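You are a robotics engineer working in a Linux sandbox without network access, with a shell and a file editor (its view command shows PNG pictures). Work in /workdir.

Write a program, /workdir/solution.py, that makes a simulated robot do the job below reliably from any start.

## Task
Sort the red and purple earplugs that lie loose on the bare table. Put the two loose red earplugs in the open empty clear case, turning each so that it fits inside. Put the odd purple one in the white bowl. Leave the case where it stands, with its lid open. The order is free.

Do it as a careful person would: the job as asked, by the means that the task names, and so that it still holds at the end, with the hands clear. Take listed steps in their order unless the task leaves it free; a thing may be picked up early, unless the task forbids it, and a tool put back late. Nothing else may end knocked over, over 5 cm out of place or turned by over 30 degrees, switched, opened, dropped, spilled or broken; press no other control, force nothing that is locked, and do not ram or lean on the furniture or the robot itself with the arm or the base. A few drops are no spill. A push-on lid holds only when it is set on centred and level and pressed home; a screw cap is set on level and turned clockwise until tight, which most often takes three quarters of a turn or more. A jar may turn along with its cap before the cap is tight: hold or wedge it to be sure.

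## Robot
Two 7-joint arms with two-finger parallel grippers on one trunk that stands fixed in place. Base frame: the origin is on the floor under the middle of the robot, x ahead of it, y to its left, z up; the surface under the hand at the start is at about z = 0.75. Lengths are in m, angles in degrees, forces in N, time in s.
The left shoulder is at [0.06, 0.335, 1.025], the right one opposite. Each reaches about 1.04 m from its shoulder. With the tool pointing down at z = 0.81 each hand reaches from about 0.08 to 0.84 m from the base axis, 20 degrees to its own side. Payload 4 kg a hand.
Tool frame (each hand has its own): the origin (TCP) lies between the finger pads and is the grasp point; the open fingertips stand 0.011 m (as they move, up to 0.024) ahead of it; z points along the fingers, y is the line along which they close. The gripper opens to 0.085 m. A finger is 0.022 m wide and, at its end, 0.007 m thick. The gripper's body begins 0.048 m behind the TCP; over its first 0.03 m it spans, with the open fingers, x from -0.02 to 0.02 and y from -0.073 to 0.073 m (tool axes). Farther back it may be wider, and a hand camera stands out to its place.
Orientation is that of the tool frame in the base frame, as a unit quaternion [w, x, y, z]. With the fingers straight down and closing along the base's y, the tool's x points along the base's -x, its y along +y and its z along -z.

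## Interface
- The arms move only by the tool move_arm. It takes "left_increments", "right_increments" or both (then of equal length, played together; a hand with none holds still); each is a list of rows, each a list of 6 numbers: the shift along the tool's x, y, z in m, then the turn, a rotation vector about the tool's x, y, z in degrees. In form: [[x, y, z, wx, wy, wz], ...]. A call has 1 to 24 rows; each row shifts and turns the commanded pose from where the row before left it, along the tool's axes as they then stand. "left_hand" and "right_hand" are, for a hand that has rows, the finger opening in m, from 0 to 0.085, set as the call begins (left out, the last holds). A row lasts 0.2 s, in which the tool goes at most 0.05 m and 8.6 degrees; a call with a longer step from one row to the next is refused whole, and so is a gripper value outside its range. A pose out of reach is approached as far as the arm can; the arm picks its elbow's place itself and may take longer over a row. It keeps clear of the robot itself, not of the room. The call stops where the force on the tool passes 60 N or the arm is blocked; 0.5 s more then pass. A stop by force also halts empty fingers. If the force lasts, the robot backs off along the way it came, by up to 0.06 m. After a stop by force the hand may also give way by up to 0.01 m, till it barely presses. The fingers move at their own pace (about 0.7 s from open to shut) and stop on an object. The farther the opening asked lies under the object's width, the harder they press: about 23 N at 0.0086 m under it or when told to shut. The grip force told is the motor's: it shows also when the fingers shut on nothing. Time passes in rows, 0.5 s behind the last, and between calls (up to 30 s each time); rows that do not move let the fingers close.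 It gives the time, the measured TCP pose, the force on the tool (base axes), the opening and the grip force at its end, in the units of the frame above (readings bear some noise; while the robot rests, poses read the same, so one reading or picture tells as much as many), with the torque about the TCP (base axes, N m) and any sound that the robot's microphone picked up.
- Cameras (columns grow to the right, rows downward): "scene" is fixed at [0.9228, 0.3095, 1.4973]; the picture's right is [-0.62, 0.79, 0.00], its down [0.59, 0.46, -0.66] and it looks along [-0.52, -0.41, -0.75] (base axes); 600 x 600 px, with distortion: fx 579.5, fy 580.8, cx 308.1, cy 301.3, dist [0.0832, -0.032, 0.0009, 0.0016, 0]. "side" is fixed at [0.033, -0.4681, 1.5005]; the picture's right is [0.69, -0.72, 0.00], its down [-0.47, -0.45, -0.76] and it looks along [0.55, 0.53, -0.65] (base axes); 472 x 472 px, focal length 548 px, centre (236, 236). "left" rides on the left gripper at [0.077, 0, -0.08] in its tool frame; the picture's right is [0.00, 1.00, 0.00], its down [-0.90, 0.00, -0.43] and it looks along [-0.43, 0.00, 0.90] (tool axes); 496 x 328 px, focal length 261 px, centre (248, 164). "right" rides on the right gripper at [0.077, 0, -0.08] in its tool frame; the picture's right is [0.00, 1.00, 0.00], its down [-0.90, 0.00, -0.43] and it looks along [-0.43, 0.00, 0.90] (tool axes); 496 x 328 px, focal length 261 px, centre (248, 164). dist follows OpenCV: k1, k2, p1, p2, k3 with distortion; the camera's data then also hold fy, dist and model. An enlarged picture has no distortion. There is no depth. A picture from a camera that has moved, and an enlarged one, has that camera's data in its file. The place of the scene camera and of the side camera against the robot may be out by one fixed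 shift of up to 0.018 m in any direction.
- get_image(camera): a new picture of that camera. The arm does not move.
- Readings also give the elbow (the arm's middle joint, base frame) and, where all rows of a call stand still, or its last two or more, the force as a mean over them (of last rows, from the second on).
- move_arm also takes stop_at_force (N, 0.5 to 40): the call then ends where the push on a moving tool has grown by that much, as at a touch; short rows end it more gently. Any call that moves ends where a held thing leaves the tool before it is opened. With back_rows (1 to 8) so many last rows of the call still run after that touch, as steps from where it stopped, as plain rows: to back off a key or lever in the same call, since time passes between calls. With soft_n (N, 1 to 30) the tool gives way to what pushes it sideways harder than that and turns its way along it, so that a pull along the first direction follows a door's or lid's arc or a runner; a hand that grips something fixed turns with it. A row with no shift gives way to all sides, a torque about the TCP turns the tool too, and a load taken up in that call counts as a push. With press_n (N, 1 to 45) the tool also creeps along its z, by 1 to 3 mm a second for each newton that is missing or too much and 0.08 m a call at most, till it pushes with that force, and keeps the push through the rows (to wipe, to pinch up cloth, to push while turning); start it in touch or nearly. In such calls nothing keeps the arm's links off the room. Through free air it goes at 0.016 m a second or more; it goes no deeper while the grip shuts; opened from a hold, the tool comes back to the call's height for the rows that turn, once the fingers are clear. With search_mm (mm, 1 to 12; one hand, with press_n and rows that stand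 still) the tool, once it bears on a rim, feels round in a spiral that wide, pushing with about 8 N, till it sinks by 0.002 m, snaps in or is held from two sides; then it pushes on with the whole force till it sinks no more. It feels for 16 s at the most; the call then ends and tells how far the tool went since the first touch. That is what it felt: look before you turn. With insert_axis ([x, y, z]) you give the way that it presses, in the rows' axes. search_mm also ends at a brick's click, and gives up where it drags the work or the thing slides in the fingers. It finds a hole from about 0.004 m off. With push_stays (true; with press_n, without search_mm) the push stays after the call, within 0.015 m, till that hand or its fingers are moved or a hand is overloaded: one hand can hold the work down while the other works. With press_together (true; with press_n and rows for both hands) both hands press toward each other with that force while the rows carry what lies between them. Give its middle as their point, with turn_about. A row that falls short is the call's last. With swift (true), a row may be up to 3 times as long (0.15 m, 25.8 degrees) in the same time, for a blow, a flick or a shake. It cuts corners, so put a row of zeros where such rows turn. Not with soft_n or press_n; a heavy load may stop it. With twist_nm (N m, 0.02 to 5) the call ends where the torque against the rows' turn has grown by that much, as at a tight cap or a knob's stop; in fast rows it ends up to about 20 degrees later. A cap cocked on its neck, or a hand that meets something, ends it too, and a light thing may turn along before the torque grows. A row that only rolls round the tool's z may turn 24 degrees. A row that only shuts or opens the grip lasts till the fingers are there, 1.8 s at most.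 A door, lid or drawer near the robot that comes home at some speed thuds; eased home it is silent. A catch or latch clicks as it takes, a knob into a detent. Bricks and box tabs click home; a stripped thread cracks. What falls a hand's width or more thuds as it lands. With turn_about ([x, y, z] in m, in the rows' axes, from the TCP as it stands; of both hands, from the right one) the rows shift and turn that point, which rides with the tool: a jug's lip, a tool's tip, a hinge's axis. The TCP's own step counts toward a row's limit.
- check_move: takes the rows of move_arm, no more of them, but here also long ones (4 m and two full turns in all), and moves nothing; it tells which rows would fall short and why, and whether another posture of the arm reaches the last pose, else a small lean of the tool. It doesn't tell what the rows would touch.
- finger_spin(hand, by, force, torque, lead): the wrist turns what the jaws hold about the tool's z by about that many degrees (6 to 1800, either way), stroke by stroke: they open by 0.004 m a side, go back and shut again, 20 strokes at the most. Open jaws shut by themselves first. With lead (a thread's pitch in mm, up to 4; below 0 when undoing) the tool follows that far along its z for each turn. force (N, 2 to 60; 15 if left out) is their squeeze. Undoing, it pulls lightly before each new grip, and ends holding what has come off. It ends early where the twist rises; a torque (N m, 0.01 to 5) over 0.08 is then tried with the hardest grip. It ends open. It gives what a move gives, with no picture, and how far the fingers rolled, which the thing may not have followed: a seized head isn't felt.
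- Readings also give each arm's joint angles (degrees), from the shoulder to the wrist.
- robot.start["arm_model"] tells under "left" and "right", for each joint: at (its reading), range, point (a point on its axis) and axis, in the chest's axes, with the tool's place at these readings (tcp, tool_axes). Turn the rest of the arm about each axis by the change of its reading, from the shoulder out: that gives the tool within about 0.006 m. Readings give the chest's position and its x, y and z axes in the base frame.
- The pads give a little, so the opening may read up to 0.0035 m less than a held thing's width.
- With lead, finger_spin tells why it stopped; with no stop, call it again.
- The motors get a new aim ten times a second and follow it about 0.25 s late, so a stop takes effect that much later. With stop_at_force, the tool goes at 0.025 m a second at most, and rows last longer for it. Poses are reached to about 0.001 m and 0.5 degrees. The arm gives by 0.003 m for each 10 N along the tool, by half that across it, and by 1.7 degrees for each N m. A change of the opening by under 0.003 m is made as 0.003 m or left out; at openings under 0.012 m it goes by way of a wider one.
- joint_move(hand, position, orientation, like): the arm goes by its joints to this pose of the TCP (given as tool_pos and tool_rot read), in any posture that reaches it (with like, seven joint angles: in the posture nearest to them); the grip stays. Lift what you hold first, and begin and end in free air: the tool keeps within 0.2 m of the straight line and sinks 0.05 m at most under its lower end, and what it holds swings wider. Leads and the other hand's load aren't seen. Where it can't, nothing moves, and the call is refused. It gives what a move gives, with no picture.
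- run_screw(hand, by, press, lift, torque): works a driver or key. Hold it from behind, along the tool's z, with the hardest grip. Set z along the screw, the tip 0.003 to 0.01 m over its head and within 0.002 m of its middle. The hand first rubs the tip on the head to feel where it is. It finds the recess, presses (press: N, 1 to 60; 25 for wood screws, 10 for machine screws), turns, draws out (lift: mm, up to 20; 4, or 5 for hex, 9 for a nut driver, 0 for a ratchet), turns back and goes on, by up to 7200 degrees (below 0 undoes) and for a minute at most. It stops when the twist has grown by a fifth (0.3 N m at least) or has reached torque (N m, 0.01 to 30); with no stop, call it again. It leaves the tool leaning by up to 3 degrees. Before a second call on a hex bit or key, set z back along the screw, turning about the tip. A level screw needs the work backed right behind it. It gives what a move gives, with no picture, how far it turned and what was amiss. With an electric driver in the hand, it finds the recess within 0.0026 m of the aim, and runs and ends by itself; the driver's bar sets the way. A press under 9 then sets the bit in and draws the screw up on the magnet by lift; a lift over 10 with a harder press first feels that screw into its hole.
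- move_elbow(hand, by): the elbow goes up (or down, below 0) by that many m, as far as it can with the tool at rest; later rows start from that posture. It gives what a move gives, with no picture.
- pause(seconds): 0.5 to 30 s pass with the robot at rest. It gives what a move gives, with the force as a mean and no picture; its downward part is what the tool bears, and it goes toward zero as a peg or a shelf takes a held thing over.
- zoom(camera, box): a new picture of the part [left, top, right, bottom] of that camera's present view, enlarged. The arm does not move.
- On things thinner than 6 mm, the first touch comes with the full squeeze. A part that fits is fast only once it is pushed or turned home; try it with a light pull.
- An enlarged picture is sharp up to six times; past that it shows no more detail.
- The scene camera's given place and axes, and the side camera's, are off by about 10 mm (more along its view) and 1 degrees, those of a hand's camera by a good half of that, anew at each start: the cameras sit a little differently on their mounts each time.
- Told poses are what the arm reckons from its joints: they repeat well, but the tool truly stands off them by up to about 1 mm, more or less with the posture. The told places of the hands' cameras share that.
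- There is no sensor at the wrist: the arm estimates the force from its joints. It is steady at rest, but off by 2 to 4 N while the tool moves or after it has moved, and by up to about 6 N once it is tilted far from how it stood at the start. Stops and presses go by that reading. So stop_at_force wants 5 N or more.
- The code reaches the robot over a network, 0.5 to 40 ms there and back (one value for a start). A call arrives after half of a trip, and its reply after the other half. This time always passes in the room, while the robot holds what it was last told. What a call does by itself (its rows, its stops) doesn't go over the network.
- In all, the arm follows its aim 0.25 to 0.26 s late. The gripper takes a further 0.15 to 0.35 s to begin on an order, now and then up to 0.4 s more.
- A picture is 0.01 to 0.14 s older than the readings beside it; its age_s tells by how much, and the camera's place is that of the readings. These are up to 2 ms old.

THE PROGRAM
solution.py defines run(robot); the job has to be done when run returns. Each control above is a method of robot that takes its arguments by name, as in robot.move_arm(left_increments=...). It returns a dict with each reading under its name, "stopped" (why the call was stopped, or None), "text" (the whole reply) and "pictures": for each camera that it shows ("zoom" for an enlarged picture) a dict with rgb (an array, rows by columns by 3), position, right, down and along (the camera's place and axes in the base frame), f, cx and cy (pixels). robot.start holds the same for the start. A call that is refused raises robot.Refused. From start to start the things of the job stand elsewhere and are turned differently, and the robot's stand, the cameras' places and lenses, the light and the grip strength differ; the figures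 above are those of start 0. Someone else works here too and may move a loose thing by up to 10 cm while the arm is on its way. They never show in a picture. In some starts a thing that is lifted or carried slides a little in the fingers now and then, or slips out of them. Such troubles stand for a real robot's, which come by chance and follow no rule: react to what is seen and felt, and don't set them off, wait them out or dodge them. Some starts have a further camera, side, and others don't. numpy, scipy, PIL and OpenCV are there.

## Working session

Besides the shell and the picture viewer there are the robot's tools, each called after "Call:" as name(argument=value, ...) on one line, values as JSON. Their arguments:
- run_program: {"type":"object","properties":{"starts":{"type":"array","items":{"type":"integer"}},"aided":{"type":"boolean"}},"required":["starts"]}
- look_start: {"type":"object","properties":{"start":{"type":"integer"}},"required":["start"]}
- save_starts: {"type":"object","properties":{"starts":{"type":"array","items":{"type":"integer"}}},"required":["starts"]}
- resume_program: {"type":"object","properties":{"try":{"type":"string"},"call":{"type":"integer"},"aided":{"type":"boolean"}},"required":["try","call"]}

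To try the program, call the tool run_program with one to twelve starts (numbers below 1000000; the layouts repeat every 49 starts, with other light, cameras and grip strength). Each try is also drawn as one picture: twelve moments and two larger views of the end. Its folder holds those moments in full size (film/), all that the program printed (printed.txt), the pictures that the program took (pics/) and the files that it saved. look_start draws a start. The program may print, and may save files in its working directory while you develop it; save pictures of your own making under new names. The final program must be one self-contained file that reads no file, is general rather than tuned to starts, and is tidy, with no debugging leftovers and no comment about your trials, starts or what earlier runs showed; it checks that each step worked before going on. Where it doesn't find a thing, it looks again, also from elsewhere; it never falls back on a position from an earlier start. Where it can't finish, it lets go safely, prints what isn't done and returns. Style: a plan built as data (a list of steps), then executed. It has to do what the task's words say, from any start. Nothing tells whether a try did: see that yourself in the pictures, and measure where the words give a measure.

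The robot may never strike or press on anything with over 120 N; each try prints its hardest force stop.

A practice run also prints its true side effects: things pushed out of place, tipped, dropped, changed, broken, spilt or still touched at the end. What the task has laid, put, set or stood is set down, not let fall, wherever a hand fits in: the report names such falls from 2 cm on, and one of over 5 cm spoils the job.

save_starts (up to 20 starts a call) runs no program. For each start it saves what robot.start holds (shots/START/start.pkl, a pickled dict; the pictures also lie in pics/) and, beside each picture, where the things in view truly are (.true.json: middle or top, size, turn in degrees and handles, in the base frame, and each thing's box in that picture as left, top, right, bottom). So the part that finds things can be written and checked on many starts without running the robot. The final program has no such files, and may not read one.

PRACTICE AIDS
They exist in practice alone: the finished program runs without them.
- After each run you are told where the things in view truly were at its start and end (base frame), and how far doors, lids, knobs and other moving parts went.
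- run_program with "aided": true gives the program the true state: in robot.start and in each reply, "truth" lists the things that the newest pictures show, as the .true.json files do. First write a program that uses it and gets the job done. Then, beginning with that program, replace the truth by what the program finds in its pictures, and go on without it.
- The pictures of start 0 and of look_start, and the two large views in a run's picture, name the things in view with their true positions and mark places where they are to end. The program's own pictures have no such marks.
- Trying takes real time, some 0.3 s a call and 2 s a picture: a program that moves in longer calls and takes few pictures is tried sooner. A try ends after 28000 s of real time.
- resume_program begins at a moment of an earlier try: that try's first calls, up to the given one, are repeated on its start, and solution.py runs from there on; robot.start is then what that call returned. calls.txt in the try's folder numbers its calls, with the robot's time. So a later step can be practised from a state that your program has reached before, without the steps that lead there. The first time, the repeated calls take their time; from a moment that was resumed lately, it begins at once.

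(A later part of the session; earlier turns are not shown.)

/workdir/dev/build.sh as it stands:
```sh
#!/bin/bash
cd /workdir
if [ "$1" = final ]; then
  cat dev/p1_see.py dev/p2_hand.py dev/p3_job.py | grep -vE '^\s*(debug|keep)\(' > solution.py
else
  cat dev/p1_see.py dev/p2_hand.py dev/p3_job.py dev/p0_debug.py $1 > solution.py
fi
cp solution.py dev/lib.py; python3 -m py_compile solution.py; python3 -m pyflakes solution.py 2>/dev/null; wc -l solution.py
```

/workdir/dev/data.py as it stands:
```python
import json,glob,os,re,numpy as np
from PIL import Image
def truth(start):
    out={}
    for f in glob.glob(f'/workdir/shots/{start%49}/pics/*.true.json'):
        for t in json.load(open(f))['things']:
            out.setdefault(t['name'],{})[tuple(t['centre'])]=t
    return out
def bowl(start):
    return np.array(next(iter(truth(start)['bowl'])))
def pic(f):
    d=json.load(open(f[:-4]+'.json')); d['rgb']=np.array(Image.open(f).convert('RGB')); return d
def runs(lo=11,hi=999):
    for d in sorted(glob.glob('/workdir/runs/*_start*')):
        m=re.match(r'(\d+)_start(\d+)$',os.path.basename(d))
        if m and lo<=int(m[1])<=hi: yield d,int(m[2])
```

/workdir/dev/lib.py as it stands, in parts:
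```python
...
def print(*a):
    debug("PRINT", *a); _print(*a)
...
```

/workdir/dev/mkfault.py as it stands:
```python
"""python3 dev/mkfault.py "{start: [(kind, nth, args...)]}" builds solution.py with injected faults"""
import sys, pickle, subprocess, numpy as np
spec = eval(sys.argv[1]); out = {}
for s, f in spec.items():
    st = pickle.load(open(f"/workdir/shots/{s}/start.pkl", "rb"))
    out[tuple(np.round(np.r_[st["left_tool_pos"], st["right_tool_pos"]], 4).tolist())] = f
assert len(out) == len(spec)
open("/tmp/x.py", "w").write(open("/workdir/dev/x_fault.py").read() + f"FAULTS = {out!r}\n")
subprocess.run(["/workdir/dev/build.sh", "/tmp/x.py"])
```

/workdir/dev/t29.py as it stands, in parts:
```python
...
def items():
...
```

```bash
cd /workdir; python3 - <<'E'
import sys; sys.path.insert(0,'/workdir/dev')
from data import *
T=truth(33); print({k:[(c,t.get('size'),t.get('yaw')) for c,t in v.items()][:2] for k,v in T.items() if 'tray' in k or 'bag' in k})
for s in range(49):
    try: T=truth(s)
    except Exception as e: continue
    if 'sorting tray' not in T or 'spare case' not in T: continue
    tr=min(T['sorting tray'],key=lambda c:c[0]); off=np.array(tr[:2])-[.58,.28]
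    if np.abs(off).max()>.1: continue
    P=[np.array(c[:2]) for c in T['earplug'] if c[2]<.7565]; C=np.array(next(iter(T['spare case']))[:2]); B=bowl(s)[:2]
    out=[]
    for p in P:
        for name,h in (('case',C),('bowl',B)):
            sh=np.linspace(0,1,51); w=p+sh[:,None]*(h-p)
            for tn,c,half in (('tray',[.58,.28],[.045,.06]),('tray2',[.78,.28],[.045,.06]),('bag',[.695,-.15],[.05,.07])):
                m=(np.abs(w-off-c)<half).all(1)
                if m.any(): out.append((p.round(2).tolist(),name,tn,sh[m][[0,-1]].round(2).tolist()))
    if out: print(s,out)
E
```

```text
{'sorting tray': [((0.63, 0.28, 0.761), [0.17, 0.12, 0.022], -88.0)]}
3 [([0.84, 0.22], 'bowl', 'bag', [0.54, 0.54])]
5 [([0.53, 0.34], 'case', 'tray', [0.24, 0.44])]
6 [([0.48, 0.32], 'case', 'tray', [0.2, 0.28])]
10 [([0.85, -0.15], 'bowl', 'bag', [0.18, 0.34])]
13 [([0.73, 0.38], 'case', 'tray', [0.32, 0.32])]
21 [([0.88, 0.01], 'bowl', 'bag', [0.36, 0.62])]
22 [([0.81, -0.0], 'bowl', 'bag', [0.38, 0.56])]
24 [([0.88, 0.12], 'bowl', 'bag', [0.52, 0.58])]
31 [([0.82, 0.13], 'bowl', 'bag', [0.56, 0.58])]
33 [([0.86, -0.09], 'bowl', 'bag', [0.24, 0.52])]
38 [([0.69, 0.06], 'bowl', 'bag', [0.32, 0.36])]
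39 [([0.84, 0.07], 'bowl', 'bag', [0.56, 0.6])]
41 [([0.73, 0.02], 'bowl', 'bag', [0.4, 0.4])]
42 [([0.84, -0.1], 'bowl', 'bag', [0.28, 0.54])]
```

```bash
cd /workdir; python3 dev/mkfault.py "{31:[('bowl',1,30,20),('case',1,3.2,0),('case',2,0,6)], 33:[('drop',1,.5),('drop',3,.6)], 36:[('drop',2,.9),('bowl',1,8,0)], 44:[('case',1,60,-50),('plug',2,50,40),('cal',1,40,-60)], 45:[('bowl',1,-60,70),('case',2,12,5),('case2',2,-70,40)], 38:[('drop',1,.9),('drop',2,.97)]}"
```

```text
1462 solution.py
```

Call:
run_program(starts=[31,33,36,44,45,38], aided=true)

```text
start 31: the program ran to its end; ended at 377 s after 214 calls; force stops 0; side effects: none; picture: runs/024_start31/film.png
truly, at the start (base frame, m): earplug middle [0.582, 0.0, 0.755], turned -47.0 degrees; spare case middle [0.545, -0.113, 0.755], turned 114.0 degrees; earplug middle [0.647, 0.151, 0.755], turned 138.0 degrees; earplug middle [0.819, 0.131, 0.755], turned 49.0 degrees; bowl middle [0.608, -0.258, 0.773], turned -150.0 degrees; case lid middle [0.512, -0.128, 0.767], turned to 145.3 degrees (shut 0.0, open 170.0); sorting tray middle [0.63, 0.28, 0.761], turned -88.0 degrees; jar lid middle [0.68, -0.45, 0.859], turned 180.0 degrees
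truly, at the end (base frame, m): earplug middle [0.543, -0.107, 0.757], turned 24.0 degrees; spare case middle [0.545, -0.113, 0.755], turned 114.0 degrees; earplug middle [0.551, -0.118, 0.757], turned -156.0 degrees; earplug middle [0.607, -0.258, 0.762], turned 8.0 degrees; bowl middle [0.608, -0.258, 0.773], turned -150.0 degrees; jar lid middle [0.68, -0.45, 0.859], turned 180.0 degrees; knobbed jar middle [0.68, -0.45, 0.8], turned 180.0 degrees; sorting tray middle [0.63, 0.28, 0.761], turned -88.0 degrees; case lid middle [0.513, -0.127, 0.767], turned to 145.4 degrees (shut 0.0, open 170.0)
truly, parts that move: case lid turns from 0 (shut) to 170 (open) degrees: 145.3 at the start, -0 to 145.4 on the way, 145.4 at the end; case lid turns from 0 (shut) to 170 (open) degrees: -0 at the start, -0 to -0 on the way, -0 at the end; case lid turns from 0 (shut) to 170 (open) degrees: -0 at the start, -0 to -0 on the way, -0 at the end; case lid turns from 0 (shut) to 170 (open) degrees: -0 at the start, -0 to -0 on the way, -0 at the end; case lid turns from 0 (shut) to 170 (open) degrees: -0 at the start, -0 to -0 on the way, -0 at the end; case lid turns from 0 (shut) to 170 (open) degrees: 145.3 at the start, 145.3 to 145.4 on the way, 145.4 at the end; case lid turns from 0 (shut) to 170 (open) degrees: -0 at the start, -0 to -0 on the way, -0 at the end; case lid turns from 0 (shut) to 170 (open) degrees: -0 at the start, -0 to -0 on the way, -0 at the end
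the purple earplug in the white bowl: the bowl has moved
the second red earplug in the case: the case has moved
done: the purple earplug in the white bowl
done: the first red earplug in the case
done: the second red earplug in the case
done: the purple earplug still in the white bowl

start 33: the program ran to its end; ended at 356 s after 206 calls; force stops 0; side effects: none; picture: runs/024_start33/film.png
truly, at the start (base frame, m): earplug middle [0.865, -0.092, 0.755], turned -149.0 degrees; spare case middle [0.539, 0.055, 0.755], turned 166.0 degrees; earplug middle [0.692, 0.155, 0.755], turned 130.0 degrees; earplug middle [0.546, 0.388, 0.755], turned -163.0 degrees; bowl middle [0.547, -0.18, 0.773], turned 164.0 degrees; case lid middle [0.531, 0.02, 0.767], turned to 145.3 degrees (shut 0.0, open 170.0); case lid middle [0.744, -0.113, 0.784], turned to -0.0 degrees (shut 0.0, open 170.0); sorting tray middle [0.63, 0.28, 0.761], turned -88.0 degrees; case lid middle [0.745, -0.15, 0.784], turned to -0.0 degrees (shut 0.0, open 170.0); earplug middle [0.739, -0.152, 0.775], turned -79.0 degrees; earplug middle [0.743, -0.106, 0.775], turned -177.0 degrees; earplug middle [0.744, -0.12, 0.775], turned 3.0 degrees; earplug case middle [0.744, -0.113, 0.773], turned -90.0 degrees; earplug middle [0.736, -0.111, 0.758], turned -81.0 degrees; case lid middle [0.744, -0.109, 0.766], turned to -0.0 degrees (shut 0.0, open 170.0); earplug case middle [0.745, -0.15, 0.773], turned -172.0 degrees
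truly, at the end (base frame, m): earplug middle [0.546, 0.051, 0.757], turned -103.0 degrees; spare case middle [0.539, 0.055, 0.755], turned 166.0 degrees; earplug middle [0.532, 0.058, 0.757], turned -104.0 degrees; earplug middle [0.549, -0.18, 0.762], turned 134.0 degrees; bowl middle [0.547, -0.18, 0.773], turned 164.0 degrees; jar lid middle [0.68, -0.45, 0.859], turned 180.0 degrees; spare zip bag middle [0.627, 0.553, 0.751]; knobbed jar middle [0.68, -0.45, 0.8], turned 180.0 degrees; sorting tray middle [0.63, 0.28, 0.761], turned -88.0 degrees
truly, parts that move: case lid turns from 0 (shut) to 170 (open) degrees: 145.3 at the start, 145.3 to 145.3 on the way, 145.3 at the end; case lid turns from 0 (shut) to 170 (open) degrees: -0 at the start, -0 to -0 on the way, -0 at the end; case lid turns from 0 (shut) to 170 (open) degrees: -0 at the start, -0 to -0 on the way, -0 at the end; case lid turns from 0 (shut) to 170 (open) degrees: -0 at the start, -0 to -0 on the way, -0 at the end; kitchen scale tare button slides from 0 (shut) to 2 (open) mm: -0 at the start, -0 to -0 on the way, -0 at the end; case lid turns from 0 (shut) to 170 (open) degrees: 145.3 at the start, 145.3 to 145.3 on the way, 145.3 at the end; case lid turns from 0 (shut) to 170 (open) degrees: -0 at the start, -0 to -0 on the way, -0 at the end; case lid turns from 0 (shut) to 170 (open) degrees: -0 at the start, -0 to -0 on the way, -0 at the end
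the purple earplug in the white bowl: injected slip
the first red earplug in the case: injected slip
done: the purple earplug in the white bowl
done: the first red earplug in the case
done: the second red earplug in the case
done: the purple earplug still in the white bowl

start 36: the program ran to its end; ended at 249 s after 144 calls; force stops 0; side effects: none; picture: runs/024_start36/film.png
truly, at the start (base frame, m): earplug middle [0.474, -0.056, 0.755], turned -149.0 degrees; spare case middle [0.523, 0.046, 0.755], turned -55.0 degrees; earplug middle [0.843, 0.13, 0.755], turned -167.0 degrees; earplug middle [0.666, 0.195, 0.755], turned -66.0 degrees; bowl middle [0.567, -0.153, 0.773], turned -90.0 degrees; sorting tray middle [0.58, 0.28, 0.761], turned -88.0 degrees; case lid middle [0.552, 0.066, 0.767], turned to 145.3 degrees (shut 0.0, open 170.0); case lid middle [0.695, -0.15, 0.784], turned to -0.0 degrees (shut 0.0, open 170.0); earplug middle [0.689, -0.152, 0.775], turned -79.0 degrees; case lid middle [0.694, -0.113, 0.784], turned to -0.0 degrees (shut 0.0, open 170.0); earplug middle [0.694, -0.12, 0.775], turned 3.0 degrees; earplug case middle [0.695, -0.15, 0.773], turned -172.0 degrees; earplug middle [0.693, -0.106, 0.775], turned -177.0 degrees; earplug middle [0.702, -0.149, 0.775], turned 101.0 degrees; earplug case middle [0.694, -0.113, 0.773], turned -90.0 degrees; case lid middle [0.695, -0.146, 0.766], turned to -0.0 degrees (shut 0.0, open 170.0)
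truly, at the end (base frame, m): earplug middle [0.529, 0.04, 0.757], turned -145.0 degrees; spare case middle [0.523, 0.046, 0.755], turned -55.0 degrees; earplug middle [0.52, 0.05, 0.757], turned -145.0 degrees; earplug middle [0.574, -0.153, 0.762], turned -45.0 degrees; bowl middle [0.567, -0.153, 0.773], turned -90.0 degrees; jar lid middle [0.63, -0.45, 0.859], turned 180.0 degrees; spare zip bag middle [0.577, 0.553, 0.751]; knobbed jar middle [0.63, -0.45, 0.8], turned 180.0 degrees; sorting tray middle [0.58, 0.28, 0.761], turned -88.0 degrees
truly, parts that move: case lid turns from 0 (shut) to 170 (open) degrees: 145.3 at the start, 145.3 to 145.4 on the way, 145.4 at the end; case lid turns from 0 (shut) to 170 (open) degrees: -0 at the start, -0 to -0 on the way, -0 at the end; case lid turns from 0 (shut) to 170 (open) degrees: -0 at the start, -0 to -0 on the way, -0 at the end; case lid turns from 0 (shut) to 170 (open) degrees: -0 at the start, -0 to -0 on the way, -0 at the end; case lid turns from 0 (shut) to 170 (open) degrees: 145.3 at the start, -0 to 145.4 on the way, 145.4 at the end; case lid turns from 0 (shut) to 170 (open) degrees: -0 at the start, -0 to -0 on the way, -0 at the end; case lid turns from 0 (shut) to 170 (open) degrees: -0 at the start, -0 to -0 on the way, -0 at the end; case lid turns from 0 (shut) to 170 (open) degrees: -0 at the start, -0 to -0 on the way, -0 at the end
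the first red earplug in the case: injected slip
done: the purple earplug in the white bowl
done: the first red earplug in the case
done: the second red earplug in the case
done: the purple earplug still in the white bowl

start 44: the program ran to its end; ended at 369 s after 200 calls; force stops 0; side effects: none; picture: runs/024_start44/film.png
truly, at the start (base frame, m): earplug middle [0.857, -0.057, 0.755], turned 118.0 degrees; spare case middle [0.51, -0.011, 0.755], turned 51.0 degrees; earplug middle [0.701, 0.102, 0.755], turned 89.0 degrees; earplug middle [0.763, 0.069, 0.755], turned -158.0 degrees; bowl middle [0.484, -0.326, 0.773], turned 117.0 degrees; case lid middle [0.695, -0.2, 0.784], turned to -0.0 degrees (shut 0.0, open 170.0); earplug middle [0.689, -0.202, 0.775], turned -79.0 degrees; case lid middle [0.694, -0.163, 0.784], turned to -0.0 degrees (shut 0.0, open 170.0); earplug case middle [0.695, -0.2, 0.773], turned -172.0 degrees; earplug middle [0.694, -0.17, 0.775], turned 3.0 degrees; earplug middle [0.702, -0.199, 0.775], turned 101.0 degrees; earplug middle [0.693, -0.156, 0.775], turned -177.0 degrees; case lid middle [0.697, -0.237, 0.766], turned to -0.0 degrees (shut 0.0, open 170.0); case lid middle [0.695, -0.196, 0.766], turned to -0.0 degrees (shut 0.0, open 170.0); earplug case middle [0.694, -0.163, 0.773], turned -90.0 degrees; earplug middle [0.691, -0.239, 0.758], turned -80.0 degrees
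truly, at the end (base frame, m): earplug middle [0.505, -0.014, 0.757], turned 140.0 degrees; spare case middle [0.51, -0.011, 0.755], turned 51.0 degrees; earplug middle [0.513, -0.004, 0.757], turned -41.0 degrees; earplug middle [0.485, -0.326, 0.762], turned 123.0 degrees; bowl middle [0.484, -0.326, 0.773], turned 117.0 degrees; jar lid middle [0.63, -0.5, 0.859], turned 180.0 degrees; spare zip bag middle [0.577, 0.503, 0.751]; knobbed jar middle [0.63, -0.5, 0.8], turned 180.0 degrees; sorting tray middle [0.58, 0.23, 0.761], turned -88.0 degrees
truly, parts that move: case lid turns from 0 (shut) to 170 (open) degrees: -0 at the start, -0 to -0 on the way, -0 at the end; case lid turns from 0 (shut) to 170 (open) degrees: -0 at the start, -0 to -0 on the way, -0 at the end; case lid turns from 0 (shut) to 170 (open) degrees: -0 at the start, -0 to -0 on the way, -0 at the end; case lid turns from 0 (shut) to 170 (open) degrees: -0 at the start, -0 to -0 on the way, -0 at the end; kitchen scale tare button slides from 0 (shut) to 2 (open) mm: -0 at the start, -0 to -0 on the way, -0 at the end; case lid turns from 0 (shut) to 170 (open) degrees: -0 at the start, -0 to 145.3 on the way, 145.3 at the end; case lid turns from 0 (shut) to 170 (open) degrees: -0 at the start, -0 to -0 on the way, -0 at the end; case lid turns from 0 (shut) to 170 (open) degrees: -0 at the start, -0 to -0 on the way, -0 at the end
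the purple earplug in the white bowl: the purple earplug is no longer where it was
the first red earplug in the case: the red earplug has moved
the first red earplug in the case: the case has moved
the second red earplug in the case: the left hand was stopped: stopped in row 3 (left hand): the held thing left the tool; the commanded pose is now the measured one
done: the purple earplug in the white bowl
done: the first red earplug in the case
done: the second red earplug in the case
done: the purple earplug still in the white bowl

start 45: the program ran to its end; ended at 304 s after 183 calls; force stops 0; side effects: none; picture: runs/024_start45/film.png
truly, at the start (base frame, m): earplug middle [0.626, 0.069, 0.755], turned 19.0 degrees; spare case middle [0.699, 0.033, 0.755], turned -144.0 degrees; earplug middle [0.672, 0.206, 0.755], turned -77.0 degrees; earplug middle [0.494, 0.188, 0.755], turned -93.0 degrees; bowl middle [0.494, -0.047, 0.773], turned -29.0 degrees; sorting tray middle [0.58, 0.28, 0.761], turned -88.0 degrees; spare zip bag middle [0.577, 0.553, 0.751]; case lid middle [0.694, -0.113, 0.784], turned to -0.0 degrees (shut 0.0, open 170.0); case lid middle [0.695, -0.15, 0.784], turned to -0.0 degrees (shut 0.0, open 170.0); earplug middle [0.689, -0.152, 0.775], turned -79.0 degrees; earplug middle [0.694, -0.12, 0.775], turned 3.0 degrees; earplug middle [0.693, -0.106, 0.775], turned -177.0 degrees; earplug middle [0.755, 0.291, 0.76]; earplug case middle [0.694, -0.113, 0.773], turned -90.0 degrees; kitchen scale tare button middle [0.729, 0.495, 0.769], slid to -0.0 (shut 0.0, open 0.002); earplug middle [0.766, 0.336, 0.76]
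truly, at the end (base frame, m): earplug middle [0.703, 0.038, 0.757], turned -54.0 degrees; spare case middle [0.699, 0.033, 0.755], turned -144.0 degrees; earplug middle [0.692, 0.03, 0.757], turned -55.0 degrees; earplug middle [0.494, -0.047, 0.762], turned 138.0 degrees; bowl middle [0.494, -0.047, 0.773], turned -29.0 degrees; jar lid middle [0.63, -0.45, 0.859], turned 180.0 degrees; spare zip bag middle [0.577, 0.553, 0.751]; knobbed jar middle [0.63, -0.45, 0.8], turned 180.0 degrees; sorting tray middle [0.58, 0.28, 0.761], turned -88.0 degrees
truly, parts that move: case lid turns from 0 (shut) to 170 (open) degrees: -0 at the start, -0 to -0 on the way, -0 at the end; case lid turns from 0 (shut) to 170 (open) degrees: -0 at the start, -0 to -0 on the way, -0 at the end; kitchen scale tare button slides from 0 (shut) to 2 (open) mm: -0 at the start, -0 to -0 on the way, -0 at the end; case lid turns from 0 (shut) to 170 (open) degrees: -0 at the start, -0 to -0 on the way, -0 at the end; case lid turns from 0 (shut) to 170 (open) degrees: 145.3 at the start, 145.3 to 145.3 on the way, 145.3 at the end; case lid turns from 0 (shut) to 170 (open) degrees: 145.3 at the start, 145.3 to 145.3 on the way, 145.3 at the end; case lid turns from 0 (shut) to 170 (open) degrees: -0 at the start, -0 to -0 on the way, -0 at the end; case lid turns from 0 (shut) to 170 (open) degrees: -0 at the start, -0 to -0 on the way, -0 at the end
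the purple earplug in the white bowl: the bowl has moved
the second red earplug in the case: the case has moved
done: the purple earplug in the white bowl
done: the first red earplug in the case
done: the second red earplug in the case
done: the purple earplug still in the white bowl

start 38: the program ran to its end; ended at 227 s after 130 calls; force stops 0; side effects: none; picture: runs/024_start38/film.png
truly, at the start (base frame, m): earplug middle [0.69, 0.065, 0.755], turned -153.0 degrees; spare case middle [0.591, 0.091, 0.755], turned -90.0 degrees; earplug middle [0.626, 0.214, 0.755], turned -105.0 degrees; earplug middle [0.587, 0.18, 0.755], turned -50.0 degrees; bowl middle [0.57, -0.245, 0.773], turned -70.0 degrees; sorting tray middle [0.58, 0.33, 0.761], turned -88.0 degrees; case lid middle [0.627, 0.091, 0.767], turned to 145.3 degrees (shut 0.0, open 170.0); earplug middle [0.764, 0.295, 0.76]; jar lid middle [0.63, -0.4, 0.859], turned 180.0 degrees; earplug middle [0.755, 0.341, 0.76]; sorting tray middle [0.78, 0.33, 0.761], turned -93.0 degrees; earplug middle [0.806, 0.281, 0.76]; earplug middle [0.766, 0.386, 0.76]; case lid middle [0.694, -0.063, 0.784], turned to -0.0 degrees (shut 0.0, open 170.0); earplug middle [0.799, 0.324, 0.76]; earplug middle [0.693, -0.056, 0.775], turned -177.0 degrees
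truly, at the end (base frame, m): earplug middle [0.594, 0.096, 0.757], turned -178.0 degrees; spare case middle [0.591, 0.091, 0.755], turned -90.0 degrees; earplug middle [0.588, 0.082, 0.757], turned -180.0 degrees; earplug middle [0.574, -0.227, 0.762], turned 94.0 degrees; bowl middle [0.57, -0.245, 0.773], turned -70.0 degrees; jar lid middle [0.63, -0.4, 0.859], turned 180.0 degrees; knobbed jar middle [0.63, -0.4, 0.8], turned 180.0 degrees; spare zip bag middle [0.577, 0.603, 0.751]; sorting tray middle [0.58, 0.33, 0.761], turned -88.0 degrees
truly, parts that move: case lid turns from 0 (shut) to 170 (open) degrees: 145.3 at the start, 145.3 to 145.6 on the way, 145.6 at the end; case lid turns from 0 (shut) to 170 (open) degrees: -0 at the start, -0 to -0 on the way, -0 at the end; case lid turns from 0 (shut) to 170 (open) degrees: -0 at the start, -0 to -0 on the way, -0 at the end; case lid turns from 0 (shut) to 170 (open) degrees: -0 at the start, -0 to -0 on the way, -0 at the end; kitchen scale tare button slides from 0 (shut) to 2 (open) mm: -0 at the start, -0 to -0 on the way, -0 at the end; case lid turns from 0 (shut) to 170 (open) degrees: -0 at the start, -0 to -0 on the way, -0 at the end; case lid turns from 0 (shut) to 170 (open) degrees: 145.3 at the start, 145.3 to 145.6 on the way, 145.6 at the end; case lid turns from 0 (shut) to 170 (open) degrees: -0 at the start, -0 to -0 on the way, -0 at the end
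the purple earplug in the white bowl: injected slip
the first red earplug in the case: injected slip
done: the purple earplug in the white bowl
done: the first red earplug in the case
done: the second red earplug in the case
done: the purple earplug still in the white bowl
```

```bash
cd /workdir; dev/build.sh final; python3 dev/lint.py; cp solution.py dev/final_v3.py; grep -n "#" solution.py | cut -c1-150; grep -n "open(\|pickle\|truth\|debug\|keep(" solution.py; python3 -c "
print([(s,s%49) for s in [12003,12111,12218,12330,12441,12547,12659,12766,12875,12984,13095,13201]])"
```

```text
1344 solution.py
19:WOOD_CHROMA = (0.15, -0.57)  # of the table top, for a camera with no colour cast
24:                (0.0095, 0.0037), (0.011, 0.0025), (0.0116, 0.0008))  # (along the axis, radius)
25:PLUG_AREA = 0.00023  # lying, seen from above
26:OUTLINE_BLUR = 0.45  # mm by which a patch of colour spreads beyond the thing, in a picture of usual sharpness
30:CASE_HALF = 0.0165  # from the middle to the centre line of the rim
48:# ---------------------------------------------------------------- geometry
106:    bare: float = 1.0  # share of its surroundings that is bare table
107:    vivid: float = 1.0  # share of it that shows the full colour
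108:    size: float = 1.0  # its area in the picture, in plugs
187:# ---------------------------------------------------------------- seeing
503:# ---------------------------------------------------------------- moving
505:TIP_AHEAD = 0.0243  # of the TCP, at small openings
508:WRIST_BEHIND = 0.334  # the fingertips
509:ARM_SPAN = 0.722  # from shoulder to wrist, with the elbow still a little bent
511:SQUEEZE = 0.007  # the opening asked for a plug that is held by its sides
514:PARK = np.array([0.36, 0.48, 1.0])  # of the left hand; the right one is opposite
518:                     (0, (0.0, 0.0, 0.06)), (-75, (0.0, 0.0, 0.06)), (-75, (0.05, -0.05, 0.07)))  # (yaw, offset)
739:# ---------------------------------------------------------------- planning grips, releases and pushes
742:GRIP_PLAY = (0.011, 0.0045)  # by which the fingers open wider than the plug: as a rule, and in a tight place
759:    body = ((0.018, half + 0.03, 0.046), (0.02, 0.063, 0.085), (0.06, 0.025, 0.09))  # (x, y, way back)
791:    width: float  # of the plug, along the line in which the fingers close
793:    held: Plug  # in tool axes from the fingertips
794:    square: bool  # whether the plug will lie neatly along the pads
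905:# ---------------------------------------------------------------- the job
907:DEEDS = 24  # at most, for one step
908:PRESSES = 3  # at most, before a plug is taken off the case again
909:OVERVIEW = (0.015, 0.0, 0.2)  # where a thing lies from the fingertips, for a wide look
910:CLOSE_UP = (0.015, 0.0, 0.06)  # and for a close one
911:CLOSE_YAWS = ((-45, 45), (-20, 65), (-65, 20))  # after each setback the next pair is taken
918:STANDOFF = 0.002  # between the fingers and a plug, before a push
919:HANDOVER = np.array([0.54, 0.0])  # in easy reach of both hands
920:KEEP_AWAY = 0.16  # from the case and the bowl, when a plug is laid on the table
921:CASE_SURE = 0.05  # score in a close picture
922:CASE_HINT = 0.012  # and in a wide one
923:BOWL_SURE = 0.5  # share of the rim
932:    count: int  # of plugs in this colour that lie in the home after the step
950:        self.leads = {"red": [], "purple": [], "case": [], "bowl": []}  # where to look first
952:        self.inspector = {}  # the hand that last looked into each home
953:        self.checked = set()  # homes that have been looked into since anything happened to them
954:        self.at_home = {"case": [], "bowl": []}  # plugs last seen lying in their home
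955:        self.astray = []  # red plugs on or against the case
958:        self.misses = []  # poses in which a grip failed
961:    # -- finding things
1077:        tolerance = 0.0052 if self.presses else 0.004  # a press has just been down to the level of a flat plug
1089:    # -- handling a plug
1279:    # -- carrying out the plan
1311:            except (Setback, ValueError, cv2.error) as setback:  # the latter two: a picture with nothing to fit
[(12003, 47), (12111, 8), (12218, 17), (12330, 31), (12441, 44), (12547, 3), (12659, 17), (12766, 26), (12875, 37), (12984, 48), (13095, 12), (13201, 20)]
```

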